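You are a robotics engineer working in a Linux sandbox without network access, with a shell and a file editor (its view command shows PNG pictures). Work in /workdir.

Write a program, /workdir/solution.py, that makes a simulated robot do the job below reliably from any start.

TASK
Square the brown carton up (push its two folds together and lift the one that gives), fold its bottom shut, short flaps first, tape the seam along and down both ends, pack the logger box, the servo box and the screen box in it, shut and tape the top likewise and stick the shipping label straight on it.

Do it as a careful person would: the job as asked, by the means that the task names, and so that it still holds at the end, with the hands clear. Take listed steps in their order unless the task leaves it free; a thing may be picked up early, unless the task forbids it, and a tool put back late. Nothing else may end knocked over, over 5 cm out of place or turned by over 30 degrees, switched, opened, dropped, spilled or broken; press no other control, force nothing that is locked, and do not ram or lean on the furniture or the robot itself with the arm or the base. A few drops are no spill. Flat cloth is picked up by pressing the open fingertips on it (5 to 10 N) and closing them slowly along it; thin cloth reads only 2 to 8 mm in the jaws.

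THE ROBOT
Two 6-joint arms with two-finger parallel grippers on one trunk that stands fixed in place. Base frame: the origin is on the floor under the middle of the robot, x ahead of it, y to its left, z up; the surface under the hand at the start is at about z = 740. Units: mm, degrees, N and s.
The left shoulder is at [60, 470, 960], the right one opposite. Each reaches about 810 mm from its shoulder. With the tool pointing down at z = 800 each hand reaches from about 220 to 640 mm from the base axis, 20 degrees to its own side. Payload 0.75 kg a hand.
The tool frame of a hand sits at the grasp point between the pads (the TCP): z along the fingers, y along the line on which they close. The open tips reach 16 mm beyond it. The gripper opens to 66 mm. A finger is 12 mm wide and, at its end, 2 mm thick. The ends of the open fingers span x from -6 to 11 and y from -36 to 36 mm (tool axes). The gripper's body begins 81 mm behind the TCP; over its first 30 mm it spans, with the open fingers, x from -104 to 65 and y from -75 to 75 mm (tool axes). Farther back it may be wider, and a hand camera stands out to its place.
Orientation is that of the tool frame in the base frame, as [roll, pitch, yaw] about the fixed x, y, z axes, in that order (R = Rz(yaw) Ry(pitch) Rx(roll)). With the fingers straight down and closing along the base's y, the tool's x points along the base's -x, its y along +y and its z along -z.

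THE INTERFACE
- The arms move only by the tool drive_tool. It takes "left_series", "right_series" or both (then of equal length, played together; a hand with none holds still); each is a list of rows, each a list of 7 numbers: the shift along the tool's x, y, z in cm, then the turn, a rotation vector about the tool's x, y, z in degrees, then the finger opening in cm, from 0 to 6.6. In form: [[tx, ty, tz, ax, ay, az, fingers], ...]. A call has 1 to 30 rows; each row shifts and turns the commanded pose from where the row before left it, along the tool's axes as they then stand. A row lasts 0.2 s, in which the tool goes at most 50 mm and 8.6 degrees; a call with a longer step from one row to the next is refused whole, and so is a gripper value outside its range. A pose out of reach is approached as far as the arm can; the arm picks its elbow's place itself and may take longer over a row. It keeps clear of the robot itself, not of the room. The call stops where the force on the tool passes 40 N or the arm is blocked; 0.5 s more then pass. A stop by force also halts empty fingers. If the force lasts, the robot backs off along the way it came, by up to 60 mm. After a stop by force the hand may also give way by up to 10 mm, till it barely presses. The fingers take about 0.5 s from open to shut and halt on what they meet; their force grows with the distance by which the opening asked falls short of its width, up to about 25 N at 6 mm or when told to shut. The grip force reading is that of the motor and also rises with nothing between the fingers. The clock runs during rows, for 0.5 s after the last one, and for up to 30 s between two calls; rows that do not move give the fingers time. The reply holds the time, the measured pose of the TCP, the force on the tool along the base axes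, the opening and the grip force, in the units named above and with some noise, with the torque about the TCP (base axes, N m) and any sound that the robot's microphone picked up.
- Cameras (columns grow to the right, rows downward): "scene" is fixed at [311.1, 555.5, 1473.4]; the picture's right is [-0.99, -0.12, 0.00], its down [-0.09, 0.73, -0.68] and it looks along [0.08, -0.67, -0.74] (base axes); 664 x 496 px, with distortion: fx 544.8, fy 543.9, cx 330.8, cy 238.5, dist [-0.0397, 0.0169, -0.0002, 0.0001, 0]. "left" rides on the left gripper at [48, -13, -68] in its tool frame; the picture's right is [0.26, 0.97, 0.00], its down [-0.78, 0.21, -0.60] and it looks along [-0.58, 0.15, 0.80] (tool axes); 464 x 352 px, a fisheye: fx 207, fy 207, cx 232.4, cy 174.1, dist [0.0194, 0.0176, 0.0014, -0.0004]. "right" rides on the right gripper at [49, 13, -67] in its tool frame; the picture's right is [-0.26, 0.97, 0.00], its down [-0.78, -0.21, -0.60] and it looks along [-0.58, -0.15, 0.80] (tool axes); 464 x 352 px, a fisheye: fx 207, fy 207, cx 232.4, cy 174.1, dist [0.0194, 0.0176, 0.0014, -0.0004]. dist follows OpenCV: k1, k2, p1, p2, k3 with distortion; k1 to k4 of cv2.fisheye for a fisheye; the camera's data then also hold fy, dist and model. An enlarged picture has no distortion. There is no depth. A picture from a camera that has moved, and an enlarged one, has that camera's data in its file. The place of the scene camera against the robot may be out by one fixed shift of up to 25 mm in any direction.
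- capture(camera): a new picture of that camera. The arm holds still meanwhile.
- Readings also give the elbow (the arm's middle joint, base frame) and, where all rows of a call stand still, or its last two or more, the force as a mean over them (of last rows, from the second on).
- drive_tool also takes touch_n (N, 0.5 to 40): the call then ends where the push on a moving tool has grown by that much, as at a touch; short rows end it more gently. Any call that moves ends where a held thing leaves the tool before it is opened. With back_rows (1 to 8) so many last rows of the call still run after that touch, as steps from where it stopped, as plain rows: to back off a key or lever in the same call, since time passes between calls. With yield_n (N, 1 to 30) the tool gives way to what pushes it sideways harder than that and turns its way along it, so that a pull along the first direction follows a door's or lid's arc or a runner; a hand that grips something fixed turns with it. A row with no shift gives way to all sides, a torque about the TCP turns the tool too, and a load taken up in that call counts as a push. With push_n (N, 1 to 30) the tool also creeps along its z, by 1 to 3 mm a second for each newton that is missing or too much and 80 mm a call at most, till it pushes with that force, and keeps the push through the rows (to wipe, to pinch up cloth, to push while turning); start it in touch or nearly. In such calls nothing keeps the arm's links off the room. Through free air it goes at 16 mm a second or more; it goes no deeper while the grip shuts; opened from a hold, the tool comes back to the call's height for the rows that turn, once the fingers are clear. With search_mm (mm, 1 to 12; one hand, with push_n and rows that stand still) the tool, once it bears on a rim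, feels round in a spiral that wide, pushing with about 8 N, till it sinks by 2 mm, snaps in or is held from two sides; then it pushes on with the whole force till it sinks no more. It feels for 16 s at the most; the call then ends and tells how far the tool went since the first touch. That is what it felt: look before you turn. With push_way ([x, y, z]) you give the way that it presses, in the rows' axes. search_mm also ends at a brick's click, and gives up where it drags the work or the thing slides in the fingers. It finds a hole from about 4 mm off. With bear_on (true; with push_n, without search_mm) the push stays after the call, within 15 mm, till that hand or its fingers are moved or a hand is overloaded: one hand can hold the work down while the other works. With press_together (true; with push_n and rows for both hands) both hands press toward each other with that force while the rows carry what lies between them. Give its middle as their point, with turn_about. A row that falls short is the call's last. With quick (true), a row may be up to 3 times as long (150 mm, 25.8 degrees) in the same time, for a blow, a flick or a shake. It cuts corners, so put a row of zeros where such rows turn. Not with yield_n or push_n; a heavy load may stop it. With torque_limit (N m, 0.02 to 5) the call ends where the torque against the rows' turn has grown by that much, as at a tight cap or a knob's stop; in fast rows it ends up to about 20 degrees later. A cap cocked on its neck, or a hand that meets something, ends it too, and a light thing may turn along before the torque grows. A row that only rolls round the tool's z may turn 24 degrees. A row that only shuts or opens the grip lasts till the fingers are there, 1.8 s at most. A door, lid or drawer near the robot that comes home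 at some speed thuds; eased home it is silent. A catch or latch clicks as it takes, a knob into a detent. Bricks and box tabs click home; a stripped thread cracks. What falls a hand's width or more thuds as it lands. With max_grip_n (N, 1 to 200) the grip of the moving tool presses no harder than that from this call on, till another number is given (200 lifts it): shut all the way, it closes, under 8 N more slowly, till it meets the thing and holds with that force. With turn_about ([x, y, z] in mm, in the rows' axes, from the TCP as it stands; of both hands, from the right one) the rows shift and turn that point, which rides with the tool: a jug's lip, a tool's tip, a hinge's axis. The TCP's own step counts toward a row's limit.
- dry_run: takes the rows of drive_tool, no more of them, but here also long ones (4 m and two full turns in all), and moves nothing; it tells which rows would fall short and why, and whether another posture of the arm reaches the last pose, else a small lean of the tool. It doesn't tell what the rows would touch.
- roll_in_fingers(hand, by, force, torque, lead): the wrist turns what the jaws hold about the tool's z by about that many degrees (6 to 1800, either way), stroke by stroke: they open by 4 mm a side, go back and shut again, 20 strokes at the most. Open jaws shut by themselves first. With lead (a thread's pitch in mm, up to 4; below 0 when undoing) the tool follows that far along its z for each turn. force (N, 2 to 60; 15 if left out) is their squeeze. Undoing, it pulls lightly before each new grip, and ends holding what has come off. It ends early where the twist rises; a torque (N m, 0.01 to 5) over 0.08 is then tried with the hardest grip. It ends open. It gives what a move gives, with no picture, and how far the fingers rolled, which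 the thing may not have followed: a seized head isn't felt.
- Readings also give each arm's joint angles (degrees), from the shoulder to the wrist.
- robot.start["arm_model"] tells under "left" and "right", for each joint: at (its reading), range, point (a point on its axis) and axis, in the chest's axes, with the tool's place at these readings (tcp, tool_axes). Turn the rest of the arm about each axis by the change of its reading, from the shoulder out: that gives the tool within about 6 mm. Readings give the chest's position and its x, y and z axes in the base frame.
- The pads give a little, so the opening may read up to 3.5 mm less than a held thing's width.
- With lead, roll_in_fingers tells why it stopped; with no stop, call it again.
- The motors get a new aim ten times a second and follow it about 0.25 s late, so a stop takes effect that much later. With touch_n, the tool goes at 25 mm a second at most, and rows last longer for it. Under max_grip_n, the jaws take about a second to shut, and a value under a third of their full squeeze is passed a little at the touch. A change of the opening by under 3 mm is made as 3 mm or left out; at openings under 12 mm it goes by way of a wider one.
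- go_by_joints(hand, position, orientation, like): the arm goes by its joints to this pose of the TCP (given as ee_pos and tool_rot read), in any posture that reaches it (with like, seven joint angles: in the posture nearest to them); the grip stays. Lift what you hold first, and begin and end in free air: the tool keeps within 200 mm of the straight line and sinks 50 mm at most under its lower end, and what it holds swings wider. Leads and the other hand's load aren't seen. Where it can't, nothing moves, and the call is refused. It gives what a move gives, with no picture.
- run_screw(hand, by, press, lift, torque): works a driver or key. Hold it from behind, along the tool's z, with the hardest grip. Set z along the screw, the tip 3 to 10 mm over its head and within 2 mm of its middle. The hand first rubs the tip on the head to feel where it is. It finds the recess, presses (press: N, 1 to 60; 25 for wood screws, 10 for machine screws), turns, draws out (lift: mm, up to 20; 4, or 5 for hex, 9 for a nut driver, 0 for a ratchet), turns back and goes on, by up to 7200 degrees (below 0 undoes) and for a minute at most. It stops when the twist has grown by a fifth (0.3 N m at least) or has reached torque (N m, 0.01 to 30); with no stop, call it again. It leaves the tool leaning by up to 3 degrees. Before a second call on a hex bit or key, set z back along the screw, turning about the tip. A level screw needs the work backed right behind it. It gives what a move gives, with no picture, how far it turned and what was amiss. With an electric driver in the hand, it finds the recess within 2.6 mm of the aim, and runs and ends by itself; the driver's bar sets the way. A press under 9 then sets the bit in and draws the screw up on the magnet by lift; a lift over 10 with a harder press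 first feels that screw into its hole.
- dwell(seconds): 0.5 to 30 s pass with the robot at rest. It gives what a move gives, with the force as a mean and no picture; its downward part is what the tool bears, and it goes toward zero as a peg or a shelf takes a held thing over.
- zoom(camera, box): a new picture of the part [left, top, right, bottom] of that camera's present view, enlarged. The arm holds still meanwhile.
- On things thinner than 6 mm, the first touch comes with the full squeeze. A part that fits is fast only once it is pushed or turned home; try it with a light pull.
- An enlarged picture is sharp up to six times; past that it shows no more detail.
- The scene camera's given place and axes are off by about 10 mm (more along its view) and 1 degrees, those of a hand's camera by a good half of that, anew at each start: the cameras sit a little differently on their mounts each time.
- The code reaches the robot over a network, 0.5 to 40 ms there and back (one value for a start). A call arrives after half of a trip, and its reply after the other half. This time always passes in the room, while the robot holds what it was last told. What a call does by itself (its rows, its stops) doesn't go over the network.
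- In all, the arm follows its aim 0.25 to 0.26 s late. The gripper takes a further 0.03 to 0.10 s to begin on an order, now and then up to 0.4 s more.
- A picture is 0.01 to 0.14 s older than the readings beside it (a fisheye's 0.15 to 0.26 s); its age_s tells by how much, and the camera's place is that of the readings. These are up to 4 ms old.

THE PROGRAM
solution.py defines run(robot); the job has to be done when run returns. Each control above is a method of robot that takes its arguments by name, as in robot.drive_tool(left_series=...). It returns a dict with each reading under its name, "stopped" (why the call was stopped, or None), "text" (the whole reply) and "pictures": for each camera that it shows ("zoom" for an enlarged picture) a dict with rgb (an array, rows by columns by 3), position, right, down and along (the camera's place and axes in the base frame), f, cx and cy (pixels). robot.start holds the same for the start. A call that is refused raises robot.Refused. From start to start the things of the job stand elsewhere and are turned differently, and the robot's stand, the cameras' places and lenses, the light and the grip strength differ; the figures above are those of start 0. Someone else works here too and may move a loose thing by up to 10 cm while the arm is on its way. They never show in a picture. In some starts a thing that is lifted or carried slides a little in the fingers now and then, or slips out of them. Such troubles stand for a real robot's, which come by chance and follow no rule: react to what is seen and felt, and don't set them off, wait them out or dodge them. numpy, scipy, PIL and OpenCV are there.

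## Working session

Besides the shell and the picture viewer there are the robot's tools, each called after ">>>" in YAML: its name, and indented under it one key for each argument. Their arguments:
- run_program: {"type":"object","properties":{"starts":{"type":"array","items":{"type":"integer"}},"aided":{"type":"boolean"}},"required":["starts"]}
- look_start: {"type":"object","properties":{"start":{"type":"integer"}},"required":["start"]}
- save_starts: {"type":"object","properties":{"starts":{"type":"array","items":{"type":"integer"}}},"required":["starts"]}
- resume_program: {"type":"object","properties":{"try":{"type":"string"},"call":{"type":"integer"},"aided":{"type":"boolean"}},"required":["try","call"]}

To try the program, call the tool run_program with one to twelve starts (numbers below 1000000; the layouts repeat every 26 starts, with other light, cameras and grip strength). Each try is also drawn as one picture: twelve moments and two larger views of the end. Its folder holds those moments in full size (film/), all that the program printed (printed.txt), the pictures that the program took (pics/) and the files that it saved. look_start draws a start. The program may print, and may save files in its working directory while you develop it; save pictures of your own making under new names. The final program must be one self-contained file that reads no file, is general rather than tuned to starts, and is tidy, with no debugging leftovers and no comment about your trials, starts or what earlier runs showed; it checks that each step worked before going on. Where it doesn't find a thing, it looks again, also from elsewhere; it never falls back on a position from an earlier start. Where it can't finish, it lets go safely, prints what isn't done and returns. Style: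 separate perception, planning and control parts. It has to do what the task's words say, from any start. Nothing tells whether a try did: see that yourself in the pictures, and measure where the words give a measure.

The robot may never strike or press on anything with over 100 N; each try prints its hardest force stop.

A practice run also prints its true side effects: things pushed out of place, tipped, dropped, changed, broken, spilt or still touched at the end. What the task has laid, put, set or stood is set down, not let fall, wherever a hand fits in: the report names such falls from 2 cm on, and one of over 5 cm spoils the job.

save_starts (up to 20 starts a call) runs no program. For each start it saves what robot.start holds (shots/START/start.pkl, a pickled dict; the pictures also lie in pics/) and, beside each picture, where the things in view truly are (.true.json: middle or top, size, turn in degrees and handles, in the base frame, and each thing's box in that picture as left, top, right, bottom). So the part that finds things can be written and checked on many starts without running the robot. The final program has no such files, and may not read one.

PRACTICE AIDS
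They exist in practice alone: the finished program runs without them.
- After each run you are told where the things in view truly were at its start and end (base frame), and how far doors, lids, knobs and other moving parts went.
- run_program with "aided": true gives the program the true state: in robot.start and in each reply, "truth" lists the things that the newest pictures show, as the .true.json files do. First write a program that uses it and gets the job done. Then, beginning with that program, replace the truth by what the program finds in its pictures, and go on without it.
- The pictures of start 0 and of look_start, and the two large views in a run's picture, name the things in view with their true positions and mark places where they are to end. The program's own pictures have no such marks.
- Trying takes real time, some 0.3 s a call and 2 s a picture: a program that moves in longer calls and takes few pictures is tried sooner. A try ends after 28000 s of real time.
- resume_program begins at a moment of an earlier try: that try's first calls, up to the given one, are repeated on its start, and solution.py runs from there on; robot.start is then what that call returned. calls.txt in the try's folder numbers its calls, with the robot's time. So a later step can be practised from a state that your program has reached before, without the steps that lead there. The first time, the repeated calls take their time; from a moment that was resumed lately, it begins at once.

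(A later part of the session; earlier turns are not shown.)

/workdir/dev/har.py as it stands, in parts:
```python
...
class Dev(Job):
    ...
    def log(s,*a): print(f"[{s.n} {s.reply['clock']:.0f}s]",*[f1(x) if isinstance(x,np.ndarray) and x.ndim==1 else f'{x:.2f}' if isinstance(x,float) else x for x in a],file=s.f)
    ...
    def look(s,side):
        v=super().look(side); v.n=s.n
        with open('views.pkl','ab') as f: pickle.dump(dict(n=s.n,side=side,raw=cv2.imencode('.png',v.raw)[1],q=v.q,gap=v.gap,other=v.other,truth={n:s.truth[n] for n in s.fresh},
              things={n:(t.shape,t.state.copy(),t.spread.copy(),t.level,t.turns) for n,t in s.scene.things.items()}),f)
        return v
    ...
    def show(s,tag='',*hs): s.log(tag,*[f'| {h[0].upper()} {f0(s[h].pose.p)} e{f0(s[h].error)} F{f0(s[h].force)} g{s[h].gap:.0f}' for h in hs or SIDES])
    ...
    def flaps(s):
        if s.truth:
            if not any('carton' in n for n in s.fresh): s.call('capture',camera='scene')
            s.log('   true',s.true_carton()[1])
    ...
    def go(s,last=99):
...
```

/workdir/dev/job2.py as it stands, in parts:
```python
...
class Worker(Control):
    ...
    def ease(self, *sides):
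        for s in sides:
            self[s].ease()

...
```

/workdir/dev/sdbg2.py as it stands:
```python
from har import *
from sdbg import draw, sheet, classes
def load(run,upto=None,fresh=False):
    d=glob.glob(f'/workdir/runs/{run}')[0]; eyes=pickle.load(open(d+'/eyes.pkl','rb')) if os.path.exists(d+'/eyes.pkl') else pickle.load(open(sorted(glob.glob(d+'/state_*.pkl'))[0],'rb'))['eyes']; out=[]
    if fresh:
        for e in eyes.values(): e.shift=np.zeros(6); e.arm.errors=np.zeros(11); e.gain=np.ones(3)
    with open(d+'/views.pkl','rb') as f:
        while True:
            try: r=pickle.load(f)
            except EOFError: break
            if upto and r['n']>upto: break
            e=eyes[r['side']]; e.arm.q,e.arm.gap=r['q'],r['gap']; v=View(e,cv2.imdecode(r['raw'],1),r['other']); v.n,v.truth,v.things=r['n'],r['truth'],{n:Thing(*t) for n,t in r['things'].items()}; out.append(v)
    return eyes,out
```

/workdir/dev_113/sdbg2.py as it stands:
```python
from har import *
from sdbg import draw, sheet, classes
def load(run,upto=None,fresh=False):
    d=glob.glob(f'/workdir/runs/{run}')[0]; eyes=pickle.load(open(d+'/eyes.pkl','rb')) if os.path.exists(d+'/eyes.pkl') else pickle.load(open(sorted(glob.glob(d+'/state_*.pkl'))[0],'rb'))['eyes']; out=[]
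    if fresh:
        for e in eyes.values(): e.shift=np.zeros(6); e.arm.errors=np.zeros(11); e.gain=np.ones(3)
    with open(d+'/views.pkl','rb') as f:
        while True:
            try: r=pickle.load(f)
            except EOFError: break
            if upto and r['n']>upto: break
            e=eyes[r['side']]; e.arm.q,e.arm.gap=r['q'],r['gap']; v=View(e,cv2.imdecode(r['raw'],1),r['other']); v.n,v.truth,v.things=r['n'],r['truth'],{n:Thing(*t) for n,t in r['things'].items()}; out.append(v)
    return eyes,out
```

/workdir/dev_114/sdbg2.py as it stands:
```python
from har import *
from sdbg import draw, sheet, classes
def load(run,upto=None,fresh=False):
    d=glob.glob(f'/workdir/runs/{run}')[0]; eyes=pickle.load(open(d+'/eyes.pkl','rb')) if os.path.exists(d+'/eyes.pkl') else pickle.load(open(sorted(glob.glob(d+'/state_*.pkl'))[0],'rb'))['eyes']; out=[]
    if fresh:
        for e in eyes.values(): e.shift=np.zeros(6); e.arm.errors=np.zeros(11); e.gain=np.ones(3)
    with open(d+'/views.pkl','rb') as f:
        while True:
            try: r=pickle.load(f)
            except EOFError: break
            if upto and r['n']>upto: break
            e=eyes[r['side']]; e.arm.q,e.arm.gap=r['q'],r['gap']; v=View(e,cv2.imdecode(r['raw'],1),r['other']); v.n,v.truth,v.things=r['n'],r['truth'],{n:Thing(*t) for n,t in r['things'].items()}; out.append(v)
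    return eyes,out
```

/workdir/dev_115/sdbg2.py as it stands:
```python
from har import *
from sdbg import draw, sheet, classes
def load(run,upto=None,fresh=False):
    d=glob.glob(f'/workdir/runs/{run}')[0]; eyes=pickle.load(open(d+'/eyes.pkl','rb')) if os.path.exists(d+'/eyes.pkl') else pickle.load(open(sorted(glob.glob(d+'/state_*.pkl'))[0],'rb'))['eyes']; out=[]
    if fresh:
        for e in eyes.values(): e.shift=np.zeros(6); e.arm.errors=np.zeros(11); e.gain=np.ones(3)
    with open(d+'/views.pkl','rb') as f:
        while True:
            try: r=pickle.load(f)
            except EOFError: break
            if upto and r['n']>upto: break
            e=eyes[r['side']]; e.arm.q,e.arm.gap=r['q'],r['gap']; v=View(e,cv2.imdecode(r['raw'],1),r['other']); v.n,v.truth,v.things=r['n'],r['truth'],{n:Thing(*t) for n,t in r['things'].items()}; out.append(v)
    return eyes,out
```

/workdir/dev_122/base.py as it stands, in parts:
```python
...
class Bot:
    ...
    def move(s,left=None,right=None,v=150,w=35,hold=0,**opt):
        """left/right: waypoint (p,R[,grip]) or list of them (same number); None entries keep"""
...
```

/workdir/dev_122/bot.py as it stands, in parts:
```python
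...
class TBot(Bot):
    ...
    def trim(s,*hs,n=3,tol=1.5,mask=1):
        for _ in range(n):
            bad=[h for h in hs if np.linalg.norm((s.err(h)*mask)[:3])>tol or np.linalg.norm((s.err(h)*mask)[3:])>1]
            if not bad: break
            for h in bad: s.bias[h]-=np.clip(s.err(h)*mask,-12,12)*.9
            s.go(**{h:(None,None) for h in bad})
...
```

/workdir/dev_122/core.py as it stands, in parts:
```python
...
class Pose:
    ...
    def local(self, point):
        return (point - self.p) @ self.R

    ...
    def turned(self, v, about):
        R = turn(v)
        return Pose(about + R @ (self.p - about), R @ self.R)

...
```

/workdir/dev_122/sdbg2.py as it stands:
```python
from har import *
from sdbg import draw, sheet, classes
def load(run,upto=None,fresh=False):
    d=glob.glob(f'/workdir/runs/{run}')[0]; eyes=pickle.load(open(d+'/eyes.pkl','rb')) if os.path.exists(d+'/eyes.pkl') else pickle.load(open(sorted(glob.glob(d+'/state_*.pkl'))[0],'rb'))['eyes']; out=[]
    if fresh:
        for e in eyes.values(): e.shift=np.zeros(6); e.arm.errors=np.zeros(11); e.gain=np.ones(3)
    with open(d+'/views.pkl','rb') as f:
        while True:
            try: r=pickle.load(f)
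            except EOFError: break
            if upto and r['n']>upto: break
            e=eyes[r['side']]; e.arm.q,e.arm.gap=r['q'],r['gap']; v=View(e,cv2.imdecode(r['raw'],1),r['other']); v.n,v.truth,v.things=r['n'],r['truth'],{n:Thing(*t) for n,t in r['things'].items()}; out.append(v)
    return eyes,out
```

```bash
cd /workdir; tmp/L 2093 "making room" 400 170 | grep -E "stage|push|see (servo|logger|screen)|STOP|  at|RETRY|====|review|in carton|left \[" | head -70
```

```text
[66] ===== making room
[66] stage logger box left [460 430 760] off 0.00 h 35.00 room 56.42 tilt 0.00 2
[69]   see logger box [417.1 99.6 60.4] share 1.00 
[84]   see logger box [460.5 430.3 -5.3] share 0.97 
[84] left []
[127] left []
[135] STOP drive_tool stopped in row 4 (right hand): force at 41 N 
[135]   at | L [301 397 1000] e[2 -1 0 -0 -0 -0] F[-1 0 -1] g0 | R [370 -269 767] e[0 5 4 -0 1 1] F[8 8 -1] g50
[142] left []
[170] stage servo box left [520 520 757] off -5.46 h 110.00 room 13.69 tilt 40.00 4
[175]   see servo box [611.2 55.5 143.3] share 0.98 
[195]   see servo box [520 519.8 6.5] share 0.47 
[195] push screen box right drag [638.8 -102.3 141.8]
[200]   see screen box [640.2 -102.2 142.2] share 1.00 
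[210]   see screen box [577.4 -122.6 154.6] share 1.00 
[210] stage screen box right [490 -350 755] off -1.48 h 110.00 room 24.78 tilt 12.78 4
[214]   see screen box [579 -121.6 154.5] share 1.00 
[231]   see screen box [492.6 -351.7 15.4] share 1.00 
[231] left []
[252] review [] 0.96 0.89 0.85 0.68 0.99
[252] ===== squaring the carton
[252] left []
[272] review [] 0.95 0.89 0.78 0.68 1.00
[298] pushed -34 | L [316 207 753] e[2 15 4 -0 -1 3] F[2 18 7] g0 | R [319 -188 757] e[4 -27 -1 -2 -0 -4] F[0 -27 -0] g0
[320] ===== standing the carton up
[343] ===== folding the short bottom flaps
[393] ===== shutting and taping the bottom
[537] ===== turning the carton on its end
[567] ===== turning the carton on its bottom
[592] ===== bringing the carton before the robot
[613] ===== packing the logger box
[618]   see logger box [461.4 430.1 -5.2] share 0.96 
[631]   in carton [-0.8 3.7 0.4] 0.95
[631]   see logger box [331.7 -26.8 -0.5] share 0.96 
[631] ===== packing the servo box
[636]   see servo box [518.2 519.2 6.2] share 0.29 
[638]   in carton [0 0 0] 0.00
[638]   see servo box [518.2 519.2 6.2] share 0.29 
[661] RETRY the servo box is not to be found
[689]   see servo box [518.2 519.2 6.2] share 0.31 
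[691]   in carton [0 0 0] 0.00
[691]   see servo box [518.2 519.2 6.2] share 0.31 
[714] RETRY the servo box is not to be found
[742]   see servo box [518.2 519.2 6.2] share 0.27 
[744]   in carton [0 0 0] 0.00
[744]   see servo box [518.2 519.2 6.2] share 0.27 
[767] RETRY the servo box is not to be found
[795]   see servo box [518.2 519.2 6.2] share 0.26 
[797]   in carton [0 0 0] 0.00
[797]   see servo box [518.2 519.2 6.2] share 0.26 
[820] RETRY the servo box is not to be found
```

View /workdir/runs/125_start2104/film.png

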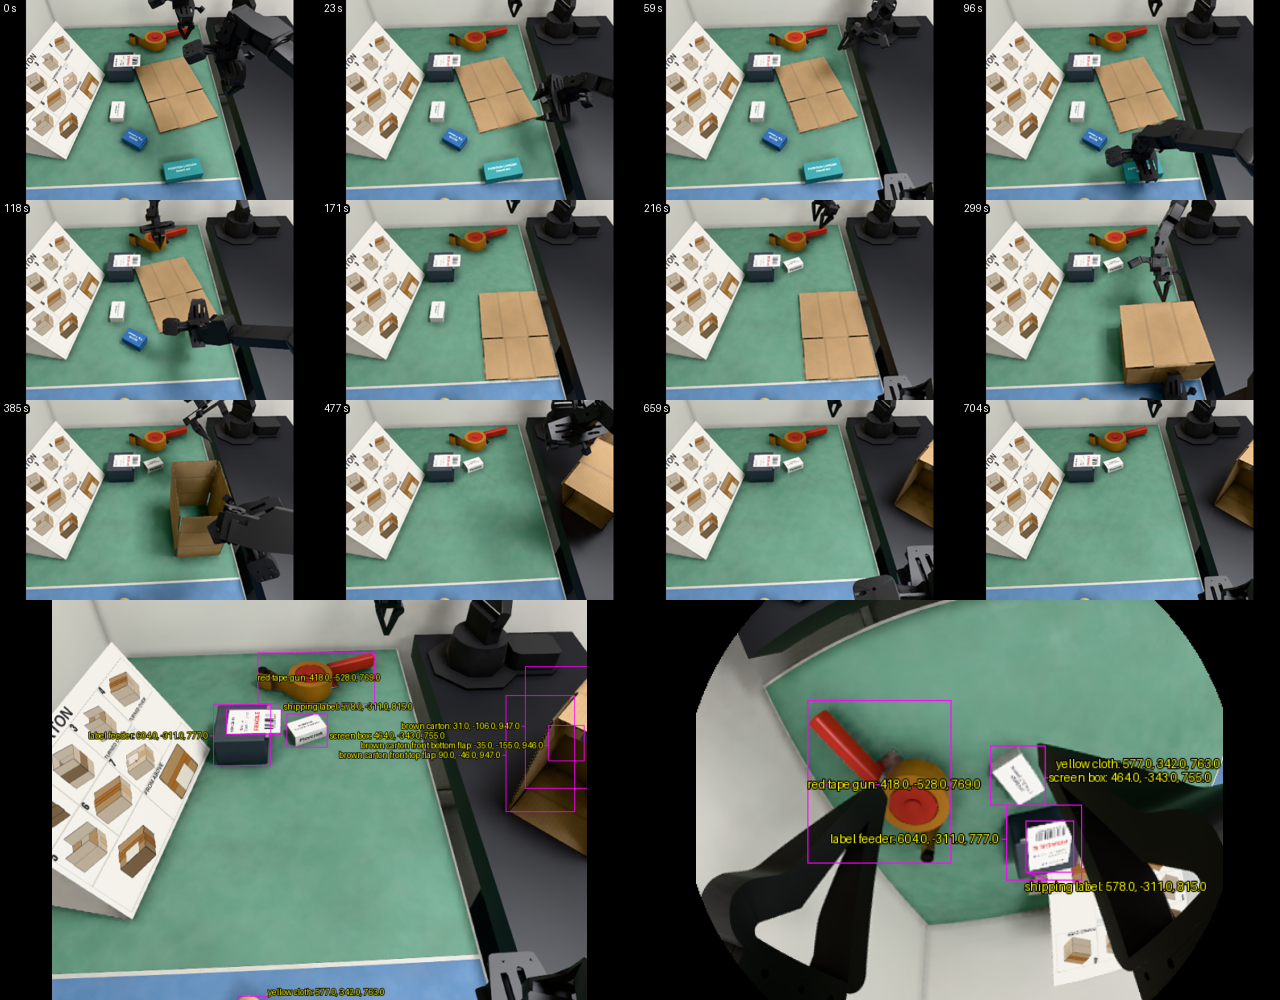

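```bash
cd /workdir; cat tmp/raw.py | head -30; ls runs/125_start2104/pics | sed -n 1,400p | awk -F_ '$1>=270 && $1<=345' | grep png | tr '\n' ' '; sed -n 300,330p runs/125_start2104/calls.txt | cut -c1-140; for s in 2091 2095 2096 2097 2098 2099 2101 2102 2103 2105; do grep -h -E "\] (held|ironed)" runs/125_start$s/log.txt | cut -d'|' -f3 | tr '\n' ' '; echo; done
```

```text
import sys; sys.path.insert(0,'/workdir/dev')
from sdbg2 import *
ims=[]
for spec in sys.argv[1:]:
    run,ns=spec.split(':'); eyes,V=load(run)
    for n in ns.split(','):
        v=min(V,key=lambda v:abs(v.n-int(n))); im=np.uint8(np.clip(v.rgb*1.2,0,1)**.8*255); im=cv2.resize(im,None,fx=1.4,fy=1.4,interpolation=cv2.INTER_CUBIC); cv2.putText(im,f'{run} {v.n} {v.eye.arm.side}',(2,14),0,.5,(255,255,255)); ims.append(im)
sheet(ims,min(3,len(ims)),w=620)
277_left.png 280_right.png 300_left.png 304_right.png 308_left.png 311_right.png 300 421.0 s drive_tool
301 422.1 s drive_tool
302 423.3 s drive_tool
303 424.7 s drive_tool
304 426.7 s drive_tool
305 428.0 s drive_tool
306 429.1 s drive_tool
307 432.5 s drive_tool
308 433.2 s drive_tool
309 433.9 s drive_tool
310 434.7 s drive_tool
311 435.4 s drive_tool
312 436.4 s drive_tool
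313 451.9 s dwell
314 455.2 s drive_tool
315 457.2 s drive_tool
316 458.7 s go_by_joints
317 460.2 s go_by_joints
318 461.2 s dwell
319 461.2 s capture
320 463.8 s go_by_joints
321 464.8 s dwell
322 464.9 s capture
323 467.0 s go_by_joints
324 468.0 s dwell
325 468.0 s capture
326 470.1 s go_by_joints
327 471.1 s dwell
328 471.2 s capture
329 474.3 s go_by_joints
330 475.3 s dwell
 R [259 -57 914] e[-0 0 -3 1 0 0] F[-4 -4 4] g8  R [262 -198 1042] e[-1 -0 2 0 -0 -0] F[-1 0 -0] g56  R [258 -58 843] e[-0 0 -1 0 1 1] F[-5 -4 6] g8  R [260 -198 970] e[0 1 -0 0 0 0] F[4 3 2] g56 
 R [257 -55 916] e[-1 1 -1 0 0 0] F[-3 -2 4] g8  R [257 -194 1043] e[-1 1 0 0 -0 0] F[2 2 0] g56  R [262 -57 845] e[3 0 1 2 1 1] F[-3 -2 5] g8  R [266 -197 968] e[2 0 -4 0 -0 -0] F[0 -1 -1] g56 
 R [258 -56 920] e[-1 2 3 1 -0 -0] F[-5 -4 2] g8  R [260 -197 1047] e[0 -1 1 0 -0 -0] F[-2 0 -0] g56  R [257 -54 844] e[1 2 -0 0 0 0] F[-4 -2 2] g8  R [259 -194 971] e[1 1 1 0 0 0] F[5 4 -0] g56 
 R [262 -60 916] e[3 -0 -1 1 1 0] F[-4 -3 3] g8  R [265 -200 1043] e[-0 0 0 0 0 -0] F[1 1 -2] g56  R [257 -57 844] e[-1 2 0 0 1 1] F[-10 -6 4] g7  R [260 -197 971] e[1 -0 0 0 -0 0] F[-1 -0 -1] g56 
 R [260 -59 916] e[-0 1 -1 1 0 0] F[-1 -3 4] g9  R [265 -199 1041] e[1 -0 -1 -0 -0 -0] F[-2 -1 -0] g56  R [261 -59 845] e[-0 1 1 0 1 0] F[-5 -2 5] g8  R [265 -198 971] e[-0 1 0 0 -0 0] F[3 2 -1] g56 
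 R [257 -55 916] e[-0 -1 -1 1 0 0] F[-4 -3 4] g8  R [255 -194 1042] e[-0 2 -0 -0 -0 0] F[-2 -0 -0] g56  R [259 -54 845] e[1 2 1 1 0 0] F[-3 -2 5] g8  R [263 -194 971] e[1 1 -1 0 -0 -0] F[6 3 0] g56 
 R [259 -58 915] e[0 -0 -2 1 0 1] F[1 1 6] g8  R [263 -199 1041] e[0 -0 -0 0 -0 0] F[-1 -1 -2] g56  R [262 -56 844] e[2 -0 -0 1 1 0] F[-4 -4 5] g8  R [263 -196 971] e[0 0 1 -0 -0 0] F[0 0 -1] g56 
 R [261 -58 915] e[0 1 -2 1 0 0] F[-2 -3 6] g8  R [265 -199 1043] e[1 -0 1 0 -0 0] F[-1 -2 -0] g56  R [263 -57 844] e[4 -0 0 0 0 0] F[-4 -2 4] g8  R [266 -196 970] e[0 1 -0 0 -0 0] F[1 1 -1] g56 
 R [256 -56 918] e[-1 -1 1 0 0 0] F[-1 -2 -0] g8  R [261 -196 1054] e[5 1 9 2 -1 -0] F[1 1 -0] g56  R [262 -58 845] e[1 0 1 0 0 1] F[-5 -4 6] g8  R [267 -198 972] e[0 1 1 0 -0 0] F[1 1 -1] g55 
 R [259 -58 916] e[1 -1 -2 1 1 1] F[-6 -3 5] g8  R [262 -198 1043] e[0 0 1 0 0 -0] F[-3 -1 -2] g56  R [257 -56 846] e[-1 0 2 0 0 1] F[-3 -3 -0] g8  R [257 -196 973] e[-1 -0 0 0 -0 -0] F[-1 0 -1] g56 
```

```bash
cd /workdir; cat tmp/v.py | head -30; python tmp/raw.py 125_start2093:195,636
```

```text
import sys; sys.path.insert(0,'/workdir/dev')
from sdbg2 import *
eyes,V=load(sys.argv[1]); ns=[int(a) for a in sys.argv[2:]]
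sel=[min(V,key=lambda v:abs(v.n-n)) for n in ns]; print([v.n for v in sel])
sheet([draw(v,list(v.things.values())) for v in sel],min(3,len(sel)),w=600)
```

View /workdir/tmp/m.png

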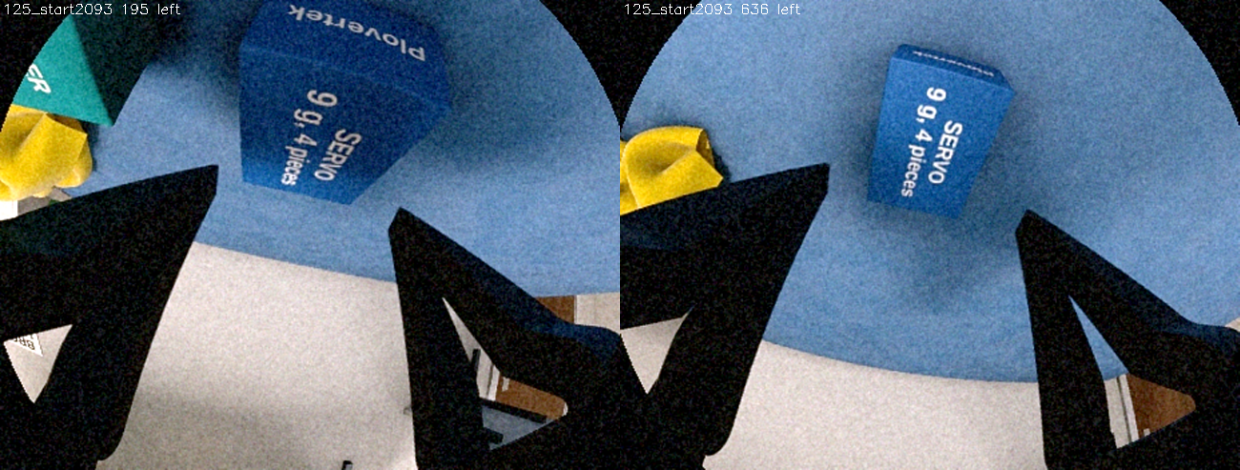

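```bash
cd /workdir; sed -n 1,215p dev/see.py
```

```text
"""perception"""
import cv2
from functools import partial
from scipy.ndimage import map_coordinates, uniform_filter1d
from plan import *

BOARD, FLAP = 3.5, 75.0
MAT = vec(.30, .45, .336)


def colours(rgb):
    """Masks of the colours that the things of the job have, in a balanced picture."""
    h, s, v = cv2.cvtColor(cv2.GaussianBlur(rgb, (0, 0), .6), cv2.COLOR_RGB2HSV).transpose(2, 0, 1)
    white = (s < .23) & (v > .42) & ((h < 100) | (h > 170) | (s < .15))
    card = (h > 18) & ((h < 47) & (s > .3) & (v > .2) | (h < 62) & (s > .5) & (v > .15) & (v < .5))
    return dict(card=card, teal=(h > 160) & (h < 192) & (s > .55) & (v > .12),
                blue=(h > 194) & (h < 232) & (s > .58) & (v > .1), white=white, lit=white & (v > .87 * cv2.dilate(v * white, np.ones((11, 11)))),
                red=((h < 19) | (h > 325)) & (s > .4) & (v > .06), roll=((h < 46) | (h > 345)) & (s > .48) & (v > .13),
                table=(h > 95) & (h < 230) & (s > .2) & (s < .6) & (v > .15), mat=(h > 95) & (h < 170) & (s > .2) & (s < .5) & (v > .15))


class Eye:
    """A hand's camera: its lens, its colour balance and its place on the hand."""

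    def __init__(self, arm, picture):
        self.arm, self.f, self.centre = arm, vec(picture['f'], picture['fy']), vec(picture['cx'], picture['cy'])
        self.mount = arm.reading.inv() @ Pose(picture['position'], np.c_[picture['right'], picture['down'], picture['along']])
        self.shift = np.zeros(6)
        self.gain = np.ones(3)
        self.angle = np.linspace(0, 1.6, 800)
        self.radius = self.angle * np.polyval([*picture['dist'][::-1], 1], self.angle ** 2)

    def pixels(self, q):
        r = np.hypot(q[..., 0], q[..., 1]) + 1e-9
        return q[..., :2] * (np.interp(np.arctan2(r, q[..., 2]), self.angle, self.radius) / r)[..., None] * self.f + self.centre

    def rays(self, uv):
        d = (uv - self.centre) / self.f
        r = np.linalg.norm(d, axis=-1, keepdims=True) + 1e-9
        angle = np.interp(r, self.radius, self.angle)
        return np.concatenate([d / r * np.sin(angle), np.cos(angle)], -1)

    def balance(self, views):
        """Set the colour balance by the green mat."""
        rgb = np.vstack([v.raw[::2, ::2] for v in views]).astype(np.float32) / 255
        for _ in range(2):
            mat = colours(rgb * self.gain.astype(np.float32))['mat']
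            self.gain = MAT / np.median(rgb[mat], 0)
        for v in views:
            v.develop()


class View:
    """A picture, with the arm's readings and the parts of it that the robot itself does not cover."""

    def __init__(self, eye, rgb, other=None):
        self.eye, self.q, self.gap, self.slop = eye, eye.arm.q, eye.arm.gap, np.zeros(6)
        self.raw, self.other = rgb, other
        self.develop()
        self.place()
        self.cover()

    def develop(self):
        self.rgb = (self.raw * self.eye.gain / 255).astype(np.float32)
        self.masks = colours(self.rgb)

    def place(self):
        arm = self.eye.arm
        tool, points, dirs = chain(arm.side, self.q + arm.offset)
        self.tool, self.points, self.dirs = arm.base @ tool, points[[0, 1, 2, 3, 4, 5, 0, 0]], np.vstack([dirs, X, Y])
        self.pose = (self.tool @ self.eye.mount.nudged(self.eye.shift)).nudged(self.slop)

    def cover(self):
        rows, columns = self.rgb.shape[:2]
        free = np.zeros((rows, columns), np.uint8)
        cv2.circle(free, self.eye.centre.astype(int), int(self.eye.f[0] * 1.08), 1, -1)
        free[:3] = free[rows - 25:] = 0
        self.field = free.copy()
        mount = self.eye.mount.nudged(self.eye.shift)
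        free[self.eye.rays(np.indices((columns, rows)).T) @ mount.R[2] < .17] = 0
        for s in (1, -1):
            finger = (np.vstack([FINGER, FINGER[-4:] - 22 * Z]) + Y * self.gap / 2) * vec(1, s, 1)
            outline = cv2.convexHull(self.eye.pixels(mount.local(finger)).astype(np.int32))
            cv2.fillPoly(free, [outline], 0)
            cv2.polylines(free, [outline], True, 0, 9)
        for ball in () if self.other is None else self.other:
            if self.pose.local(ball[:3])[2] > 0:
                cv2.circle(free, self.pixels(ball[:3]).astype(int), int(self.eye.f[0] * ball[3] / norm(ball[:3] - self.pose.p)) + 2, 0, -1)
        self.free = free

    def pixels(self, points):
        return self.eye.pixels(self.pose.local(points))

    def read(self, image, uv):
        return map_coordinates(image.astype(np.float32), [uv[..., 1], uv[..., 0]], order=1)


class Thing:
    """A model made of blocks. shape(state) gives (pose, half size, colour) of each; spread is how unsure the state is."""

    def __init__(self, shape, state, spread, level=TABLE, turns=()):
        self.shape, self.state, self.spread = shape, np.array(state, float), np.array(spread, float)
        self.level, self.turns, self.share = level, turns, 0

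    def blocks(self, change=0):
        parts = self.shape(self.state + change)
        return np.array([b[0].p for b in parts]), np.array([b[0].R for b in parts]), np.array([b[1] for b in parts]), [b[2] for b in parts]


def stand(state, z=TABLE):
    return Pose((state[0], state[1], z), turn(Z * state[2]))


def flat(pose):
    return vec(*pose.p[:2], atand(pose.R[1, 0], pose.R[0, 0]))


def carton_slabs(skew=90., flaps=np.zeros(8)):
    """(pose, half size) of each wall, its bottom flap and its top flap; x runs along the carton, y to its top."""
    d = vec(cosd(skew), 0, sind(skew)) * 75
    hinges = [-110 * X - d, 110 * X - d, 110 * X + d, -110 * X + d]
    slabs = []
    for i in range(4):
        a, b = hinges[i], hinges[(i + 1) % 4]
        along = unit(b - a)
        inward = cross(along, Y)
        length, height = norm(b - a) / 2, (45.5, 41.7)[i % 2]
        middle = (a + b - inward * BOARD) / 2
        slabs.append((Pose(middle, np.c_[along, Y, inward]), vec(length, height, BOARD / 2)))
        for end, fold in ((-Y, flaps[i]), (Y, flaps[i + 4])):
            out = end * cosd(fold) + inward * sind(fold)
            slabs.append((Pose(middle + end * height + out * FLAP / 2, np.c_[along, out, cross(along, out)]),
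                          vec(length - BOARD, FLAP / 2, BOARD / 2)))
    return slabs


def lying_carton(state):
    """x, y and turn of the wall that lies on the table, and the angle at its folds."""
    frame = stand(state, TABLE + BOARD) @ Pose(vec(cosd(state[3]), 0, sind(state[3])) * 75)
    return [(frame @ pose, half, 'card') for pose, half in carton_slabs(state[3])]


UPRIGHT = np.c_[-Y, -Z, X]


def placed_carton(attitude, height, lower, state):
    """x, y and turn of its middle, the angle at its folds and those of the near, right, far and left flap of one end."""
    frame = stand(state, height) @ Pose(R=attitude)
    return [(frame @ pose, half, 'card') for pose, half in carton_slabs(state[3], np.r_[state[4:], [lower] * 4])]


def box_shape(size, colour, foot, state):
    """A white box is known by its top alone, since its shaded sides take on the colour of what is around."""
    body = (stand(state, foot + size[2] / 2), vec(*size) / 2)
    return [(*body, colour)] if colour != 'lit' else [(stand(state, foot + size[2]), vec(*size[:2], .2) / 2, colour), (*body, 'dark')]


def standing_carton(attitude, height, lower, state):
    return Thing(partial(placed_carton, attitude, height, lower), state, (20, 20, 10, 2, 6, 6, 6, 6), height)


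def lying_box(name, state=(0, 0, 0), foot=TABLE, order=(0, 1, 2)):
    """order tells which of its edges are now its length, width and height."""
    size, colour = BOXES[name][0][list(order)], BOXES[name][1]
    return Thing(partial(box_shape, size, colour, foot), state, (20, 20, 10), foot + size[2] - 2, range(0, 180, 10))


def first_hits(origin, rays, centres, frames, halves):
    """Distance along each ray to each block (inf where it misses)."""
    o = np.einsum('bi,bij->bj', origin - centres, frames)[:, None]
    d = rays @ frames
    d = np.where(np.abs(d) < 1e-9, 1e-9, d)
    middle, half = -o / d, halves[:, None] / np.abs(d)
    enter, leave = (middle - half).max(2), (middle + half).min(2)
    return np.where((enter < leave) & (enter > 0), enter, np.inf)


def outline(view, centres, frames, halves, names, step=5):
    """Points where one colour ends in the view: block, place on it, pixel and outward direction."""
    eye = np.einsum('bi,bij->bj', view.pose.p - centres, frames)
    block, place, way = [], [], []
    for b, (o, h) in enumerate(zip(eye, halves)):
        for axis in np.flatnonzero((h > 4) & (names[b] != 'dark')):
            i, j = (axis + 1) % 3, (axis + 2) % 3
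            n = int(np.clip(2 * h[axis] * view.eye.f[0] / norm(o) / step, 2, 30))
            for si, sj in ((1, 1), (1, -1), (-1, 1), (-1, -1)):
                if (si * o[i] > h[i]) != (sj * o[j] > h[j]):
                    p = np.zeros((n, 3))
                    p[:, axis], p[:, i], p[:, j] = np.linspace(-1, 1, n + 2)[1:-1] * h[axis], si * h[i], sj * h[j]
                    block += [b] * n
                    way += [axis] * n
                    place.append(p)
    block, place = np.array(block), np.vstack(place)
    points = centres[block] + np.einsum('nij,nj->ni', frames[block], place)
    uv = view.pixels(points)
    along = view.pixels(points + frames[block, :, way]) - uv
    out = np.c_[-along[:, 1], along[:, 0]] / (np.linalg.norm(along, axis=1, keepdims=True) + 1e-9)
    keep = view.read(view.free, uv) > .99
    block, place, uv, out = block[keep], place[keep], uv[keep], out[keep]
    def first(offset):
        t = first_hits(view.pose.p, view.eye.rays(uv + out * offset) @ view.pose.R.T, centres, frames, halves)
        return np.where(np.isfinite(t.min(0)), t.argmin(0), -1)
    out[first(.1) == block] *= -1
    kinds = np.array([*names, ''])
    keep = (first(-.1) == block) & (kinds[first(.1)] != kinds[block]) & (kinds[first(2.5)] != kinds[block])
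    return block[keep], place[keep], uv[keep], out[keep]


def edges(view, kinds, uv, out, reach):
    """How far along out each colour truly ends (pixels), and whether that could be told."""
    s = np.arange(-reach - 4, reach + 4.1, .5)
    line = uv[:, None] + out[:, None] * s[:, None]
    inside = np.zeros(line.shape[:2])
    for kind in set(kinds):
        inside[kinds == kind] = view.read(view.masks[kind], line[kinds == kind])
```

```bash
cd /workdir; python tmp/raw.py 125_start2104:272,319,322,325 125_start2103:320
```

```text
(no output)
```

View /workdir/tmp/m.png

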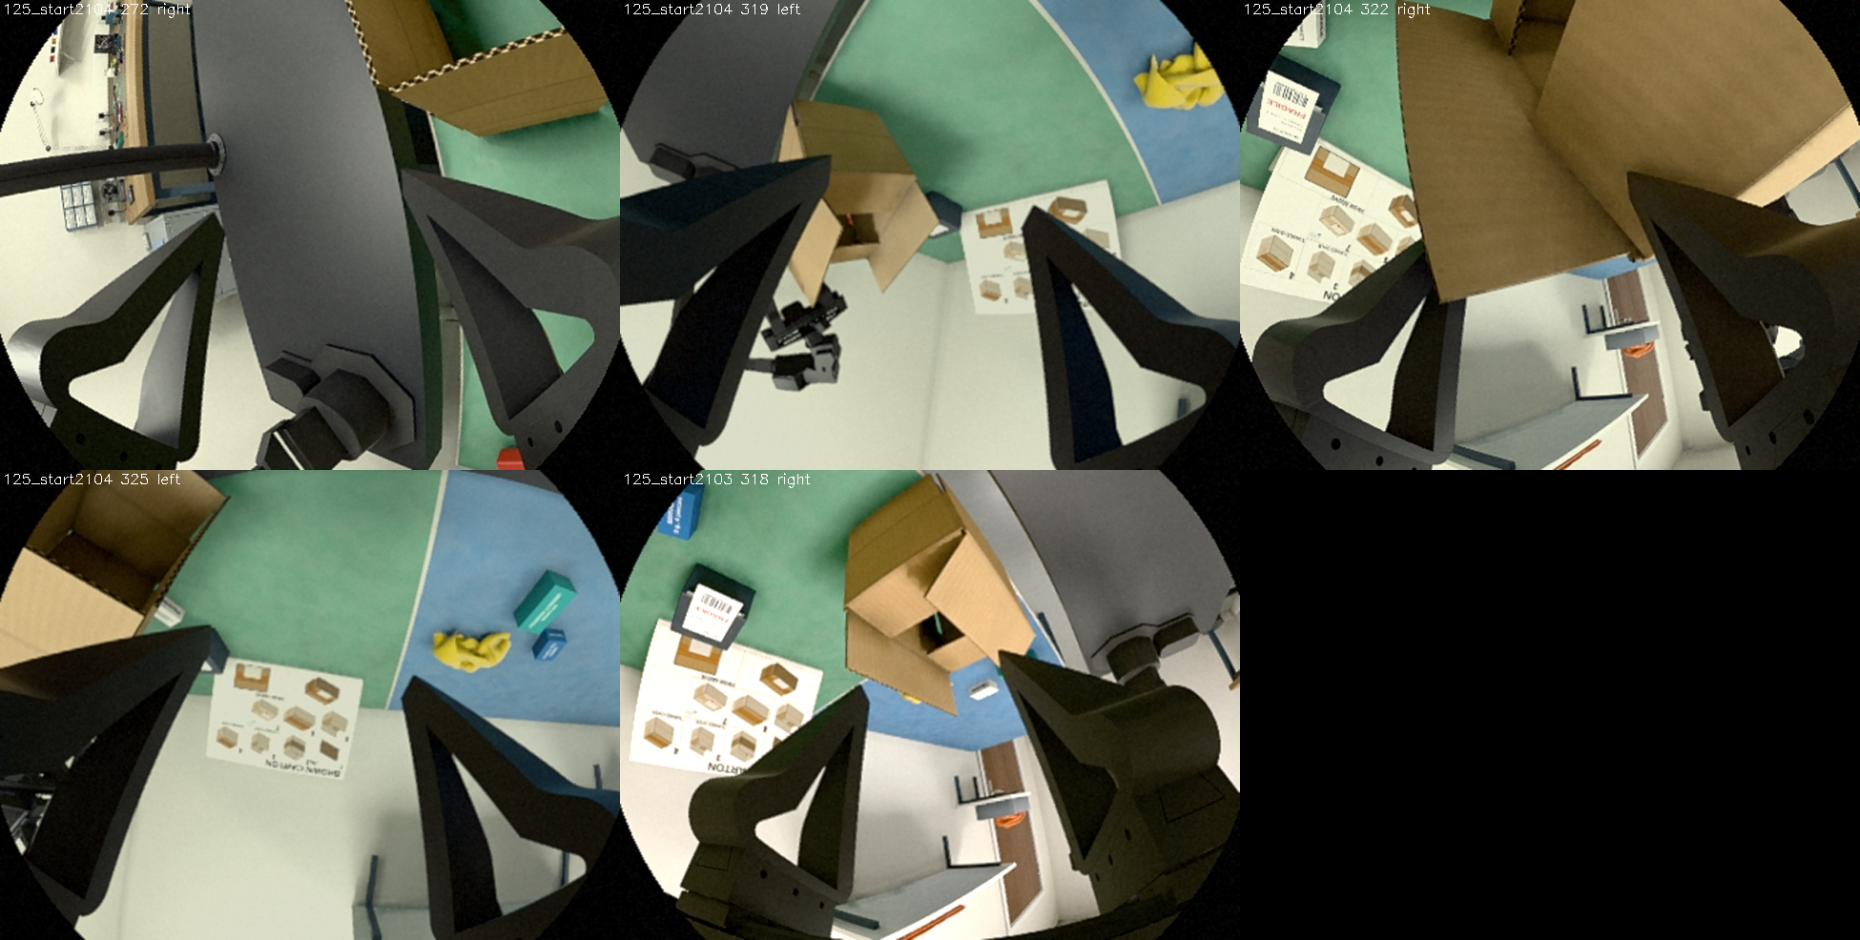

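```bash
cd /workdir; grep -H -E "\] ironed" runs/1[12]*/log.txt | awk -F'|' '{split($3,a,"e\\["); split(a[2],b," "); if (b[3]>3 || b[3]<-3 || b[1]>3) print $1,$3}' | cut -c6-130 | head -30; grep -h -E "\] ironed" runs/1[12]*/log.txt | wc -l; grep SAVED runs/125_start2104/log.txt; cat tmp/ed.py
```

```text
114_start77/log.txt:[676 928s] ironed   R [261 -196 976] e[1 1 5 1 -0 0] F[3 2 1] g56
115_start118/log.txt:[732 1016s] ironed   R [264 -196 978] e[-0 1 6 1 -1 0] F[2 0 -2] g56
115_start119/log.txt:[386 516s] ironed   R [262 -197 1050] e[-0 -0 4 0 -0 -0] F[1 2 -1] g56
116_start140/log.txt:[323 446s] ironed   R [263 -198 1060] e[1 1 12 1 -1 -0] F[0 -0 0] g56
123_start1042/log.txt:[301 411s] ironed   R [249 -198 1055] e[-6 0 9 1 -1 -0] F[-1 1 0] g56
125_start2095/log.txt:[896 1265s] ironed   R [266 -197 968] e[2 0 -4 0 -0 -0] F[0 -1 -1] g56
125_start2103/log.txt:[308 424s] ironed   R [261 -196 1054] e[5 1 9 2 -1 -0] F[1 1 -0] g56
125_start2104/log.txt:[312 436s] ironed   R [265 -194 1053] e[4 1 8 1 -1 -0] F[-1 -0 -1] g56
97
[66 76s] SAVED 1 call 66
[173 238s] SAVED 2 call 173
[244 340s] SAVED 3 call 244
[266 377s] SAVED 4 call 266
def edit(p,*pairs):
    s=open(p).read()
    for a,b in pairs:
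        if isinstance(a,tuple):
            i=s.index(a[0]); j=s.index(a[1],i) if a[1] else len(s); s=s[:i]+b+s[j:]
        else:
            assert s.count(a)==1,(s.count(a),a); s=s.replace(a,b)
    open(p,'w').write(s)
```

```bash
cd /workdir; cat > solution.py <<'E'
import sys; sys.path.insert(0,'/workdir/dev')
from har import *
class D(Dev):
    def leave_pinch(self, side, top):
        if side=='left': return super().leave_pinch(side,top)
        arm, out = self[side], SIGN[side] * top.R[:, 1]
        def snap(t):
            self.show(t); self.look('right'); self.flaps()
            op=np.sign(arm.pose.R[2, 1]); self.log('   inner tip',top.local(arm.pose.at(0,-op*arm.gap/2,16)))
        snap('pinch')
        arm.ease()
        opening = np.sign(arm.pose.R[2, 1])
        pose = arm.pose + arm.pose.R[:, 1] * opening * 22 + top.R @ vec(3, 0, 3)
        self.move({side: pose}, grip={side: 56}, speed=50, wait=1)
        snap('opened')
        pose = pose.turned(-3 * top.R[:, 1], pose.at(0, -28 * opening, 16)) + top.R @ vec(16, 0, 13)
        self.move({side: pose}, speed=60)
        snap('lifted')
        self.trim(side, tol=2, tries=1)
        snap('trimmed')
        for k in (25,50,80):
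            self.move({side: pose + out * k}, speed=100); snap(k)
        raise SystemExit
def run(robot):
    try: D(robot).go(5)
    except SystemExit: pass
E
```

```text
(no output)
```

>>> resume_program:
  try: "125_start2104"
  call: 266
  aided: true

```text
start 2104: the program ran to its end; ended at 433 s after 51 calls; force stops 0; side effects: parcel front bottom is still touched; picture: runs/126_start2104/film.png
truly, at the start (base frame, mm): brown carton middle [365.0, -117.0, 742.0], turned -75.0 degrees; logger box middle [387.0, 172.0, 760.0], turned 98.0 degrees; brown carton inside top [327.0, -127.0, 818.0], turned -75.0 degrees; servo box middle [543.0, 47.0, 757.0], turned -124.0 degrees; screen box middle [612.0, -81.0, 755.0], turned -92.0 degrees; shipping label middle [578.0, -311.0, 815.0], turned -91.0 degrees; brown carton back wall middle [405.0, -261.0, 751.0], turned to 178.0 degrees (shut 90.0, open 0.0); brown carton back bottom flap middle [324.0, -284.0, 751.0], turned to 0.0 degrees (shut 90.0, open 0.0); brown carton back top flap middle [486.0, -239.0, 751.0], turned to 0.0 degrees (shut 90.0, open 0.0); brown carton front bottom flap middle [284.0, -139.0, 742.0], turned to 0.0 degrees (shut 90.0, open 0.0); brown carton left wall middle [356.0, -83.0, 748.0], turned to 2.0 degrees (shut 90.0, open 0.0); brown carton left bottom flap middle [279.0, -104.0, 748.0], turned to 0.0 degrees (shut 90.0, open 0.0); brown carton front top flap middle [446.0, -95.0, 742.0], turned to 0.0 degrees (shut 90.0, open 0.0); brown carton left top flap middle [433.0, -62.0, 748.0], turned to 0.0 degrees (shut 90.0, open 0.0); label feeder middle [604.0, -311.0, 777.0], turned -91.0 degrees; red tape gun middle [418.0, -528.0,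 769.0], turned 20.0 degrees
truly, at the end (base frame, mm): brown carton middle [247.0, 6.0, 861.0], turned -89.0 degrees; logger box middle [400.0, 433.0, 760.0], turned 84.0 degrees; brown carton inside top [324.0, 7.0, 901.0], turned -89.0 degrees; screen box middle [464.0, -343.0, 755.0], turned -156.0 degrees; shipping label middle [578.0, -311.0, 815.0], turned -91.0 degrees; brown carton front bottom flap middle [275.0, 6.0, 934.0], turned to 45.5 degrees (shut 90.0, open 0.0); brown carton right bottom flap middle [325.0, -67.0, 906.0], turned to 86.4 degrees (shut 90.0, open 0.0); brown carton back bottom flap middle [401.0, 7.0, 945.0], turned to 0.0 degrees (shut 90.0, open 0.0); brown carton left bottom flap middle [323.0, 80.0, 905.0], turned to 86.6 degrees (shut 90.0, open 0.0); brown carton right wall middle [326.0, -105.0, 861.0], turned to 89.8 degrees (shut 90.0, open 0.0); brown carton back wall middle [401.0, 7.0, 861.0], turned to 90.2 degrees (shut 90.0, open 0.0); brown carton left wall middle [323.0, 118.0, 861.0], turned to 89.8 degrees (shut 90.0, open 0.0); brown carton right top flap middle [326.0, -105.0, 782.0], turned to -0.0 degrees (shut 90.0, open 0.0); brown carton front top flap middle [248.0, 6.0, 778.0], turned to 1.2 degrees (shut 90.0, open 0.0); brown carton left top flap middle [323.0, 118.0, 782.0], turned to 0.0 degrees (shut 90.0, open 0.0); brown carton back top flap middle [400.0, 7.0, 778.0], turned to 1.5 degrees (shut 90.0, open 0.0)
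truly, parts that move: brown carton back wall turns from 90 (shut) to 0 (open) degrees: 178 at the start, 45 to 178 on the way, 90.2 at the end; brown carton back bottom flap turns from 90 (shut) to 0 (open) degrees: 0 at the start, 0 to 0 on the way, 0 at the end; brown carton back top flap turns from 90 (shut) to 0 (open) degrees: 0 at the start, 0 to 4.1 on the way, 1.5 at the end; brown carton front bottom flap turns from 90 (shut) to 0 (open) degrees: 0 at the start, 0 to 45.5 on the way, 45.5 at the end; brown carton left wall turns from 90 (shut) to 0 (open) degrees: 2 at the start, 2 to 135 on the way, 89.8 at the end; brown carton left bottom flap turns from 90 (shut) to 0 (open) degrees: 0 at the start, 0 to 93.4 on the way, 86.6 at the end; brown carton front top flap turns from 90 (shut) to 0 (open) degrees: 0 at the start, -3.1 to 5.5 on the way, 1.2 at the end; brown carton left top flap turns from 90 (shut) to 0 (open) degrees: 0 at the start, 0 to 0 on the way, 0 at the end
```

```bash
cd /workdir; tmp/L 2104 "\] 52" 40 170; python - <<'E'
import pickle
f=open('runs/126_start2104/views.pkl','rb'); L=[]
while True:
    try: L.append(pickle.load(f)['n'])
    except EOFError: break
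print(L)
E
cp runs/125_start2104/eyes.pkl runs/126_start2104/; cat dev/sdbg2.py
```

```text
[290] 52 | L [258 60 915] e[-0 2 -2 -0 0 -0] F[-12 13 5] g8 | R [260 -58 915] e[1 -1 -2 0 0 -0] F[-10 -10 5] g8
[290]    true u-89.1/0.00 th89.9 bot 40 94 0 93
[298] held | L [317 25 1001] e[0 -1 -0 0 -0 -0] F[-1 0 9] g64 | R [259 -57 915] e[-0 1 -2 0 0 0] F[-4 -3 4] g8
[298]    true u-89.4/-0.00 th90.1 bot 42 94 0 86
[298] pinch | L [317 25 1001] e[0 -1 -0 0 -0 -0] F[-1 0 9] g64 | R [259 -57 915] e[-0 1 -2 0 0 0] F[-4 -3 4] g8
[300]    true u-89.3/-0.00 th90.1 bot 42 94 0 86
[300]    inner tip [-75.5 -51.4 -4.2]
[301] opened | L [317 25 1000] e[1 -0 -2 0 -0 -0] F[0 0 8] g64 | R [248 -57 936] e[2 -0 2 0 -0 0] F[6 5 2] g56
[303]    true u-89.3/-0.00 th89.8 bot 44 91 0 86
[303]    inner tip [-69.3 -51.5 -0.4]
[304] lifted | L [317 26 999] e[1 -0 -3 0 -0 -0] F[0 -0 7] g64 | R [261 -57 946] e[-0 -0 0 0 -0 0] F[-2 -3 -0] g56
[306]    true u-89.3/-0.00 th89.8 bot 45 86 0 87
[306]    inner tip [-55.1 -51.6 10.6]
[306] trimmed | L [317 26 999] e[1 -0 -3 0 -0 -0] F[1 0 8] g64 | R [261 -57 947] e[-0 -0 1 0 0 0] F[-6 -6 -2] g56
[308]    true u-89.3/-0.00 th89.8 bot 45 86 0 87
[308]    inner tip [-55 -51.5 10.7]
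[309] 25 | L [317 25 999] e[0 -0 -3 0 -0 -0] F[0 0 7] g64 | R [261 -81 946] e[0 0 -1 0 -0 -0] F[-0 -1 -2] g56
[311]    true u-89.3/0.00 th89.8 bot 45 86 0 87
[311]    inner tip [-54.6 -75.9 9.5]
[312] 50 | L [317 25 998] e[1 -0 -3 0 -0 -0] F[0 0 8] g64 | R [262 -107 946] e[0 -0 -0 -0 0 0] F[-2 -1 -2] g56
[314]    true u-89.3/0.00 th89.8 bot 45 86 0 87
[314]    inner tip [-54.7 -101.7 10]
[315] 80 | L [317 25 998] e[1 -0 -3 0 -0 -0] F[-0 -1 8] g64 | R [262 -137 946] e[0 0 -0 0 0 0] F[2 1 -2] g56
[317]    true u-89.3/0.00 th89.8 bot 46 86 0 87
[317]    inner tip [-54.9 -131.2 9.9]
from har import *
from sdbg import draw, sheet, classes
def load(run,upto=None,fresh=False):
    d=glob.glob(f'/workdir/runs/{run}')[0]; eyes=pickle.load(open(d+'/eyes.pkl','rb')) if os.path.exists(d+'/eyes.pkl') else pickle.load(open(sorted(glob.glob(d+'/state_*.pkl'))[0],'rb'))['eyes']; out=[]
    if fresh:
        for e in eyes.values(): e.shift=np.zeros(6); e.arm.errors=np.zeros(11); e.gain=np.ones(3)
    with open(d+'/views.pkl','rb') as f:
        while True:
            try: r=pickle.load(f)
            except EOFError: break
            if upto and r['n']>upto: break
            e=eyes[r['side']]; e.arm.q,e.arm.gap=r['q'],r['gap']; v=View(e,cv2.imdecode(r['raw'],1),r['other']); v.n,v.truth,v.things=r['n'],r['truth'],{n:Thing(*t) for n,t in r['things'].items()}; out.append(v)
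    return eyes,outawk: warning: escape sequence `\]' treated as plain `]'
Traceback (most recent call last):
  File "<stdin>", line 4, in <module>
ModuleNotFoundError: No module named 'see'
```

```bash
cd /workdir; python tmp/raw.py 126_start2104:300,303,306,311,314,317
```

```text
(no output)
```

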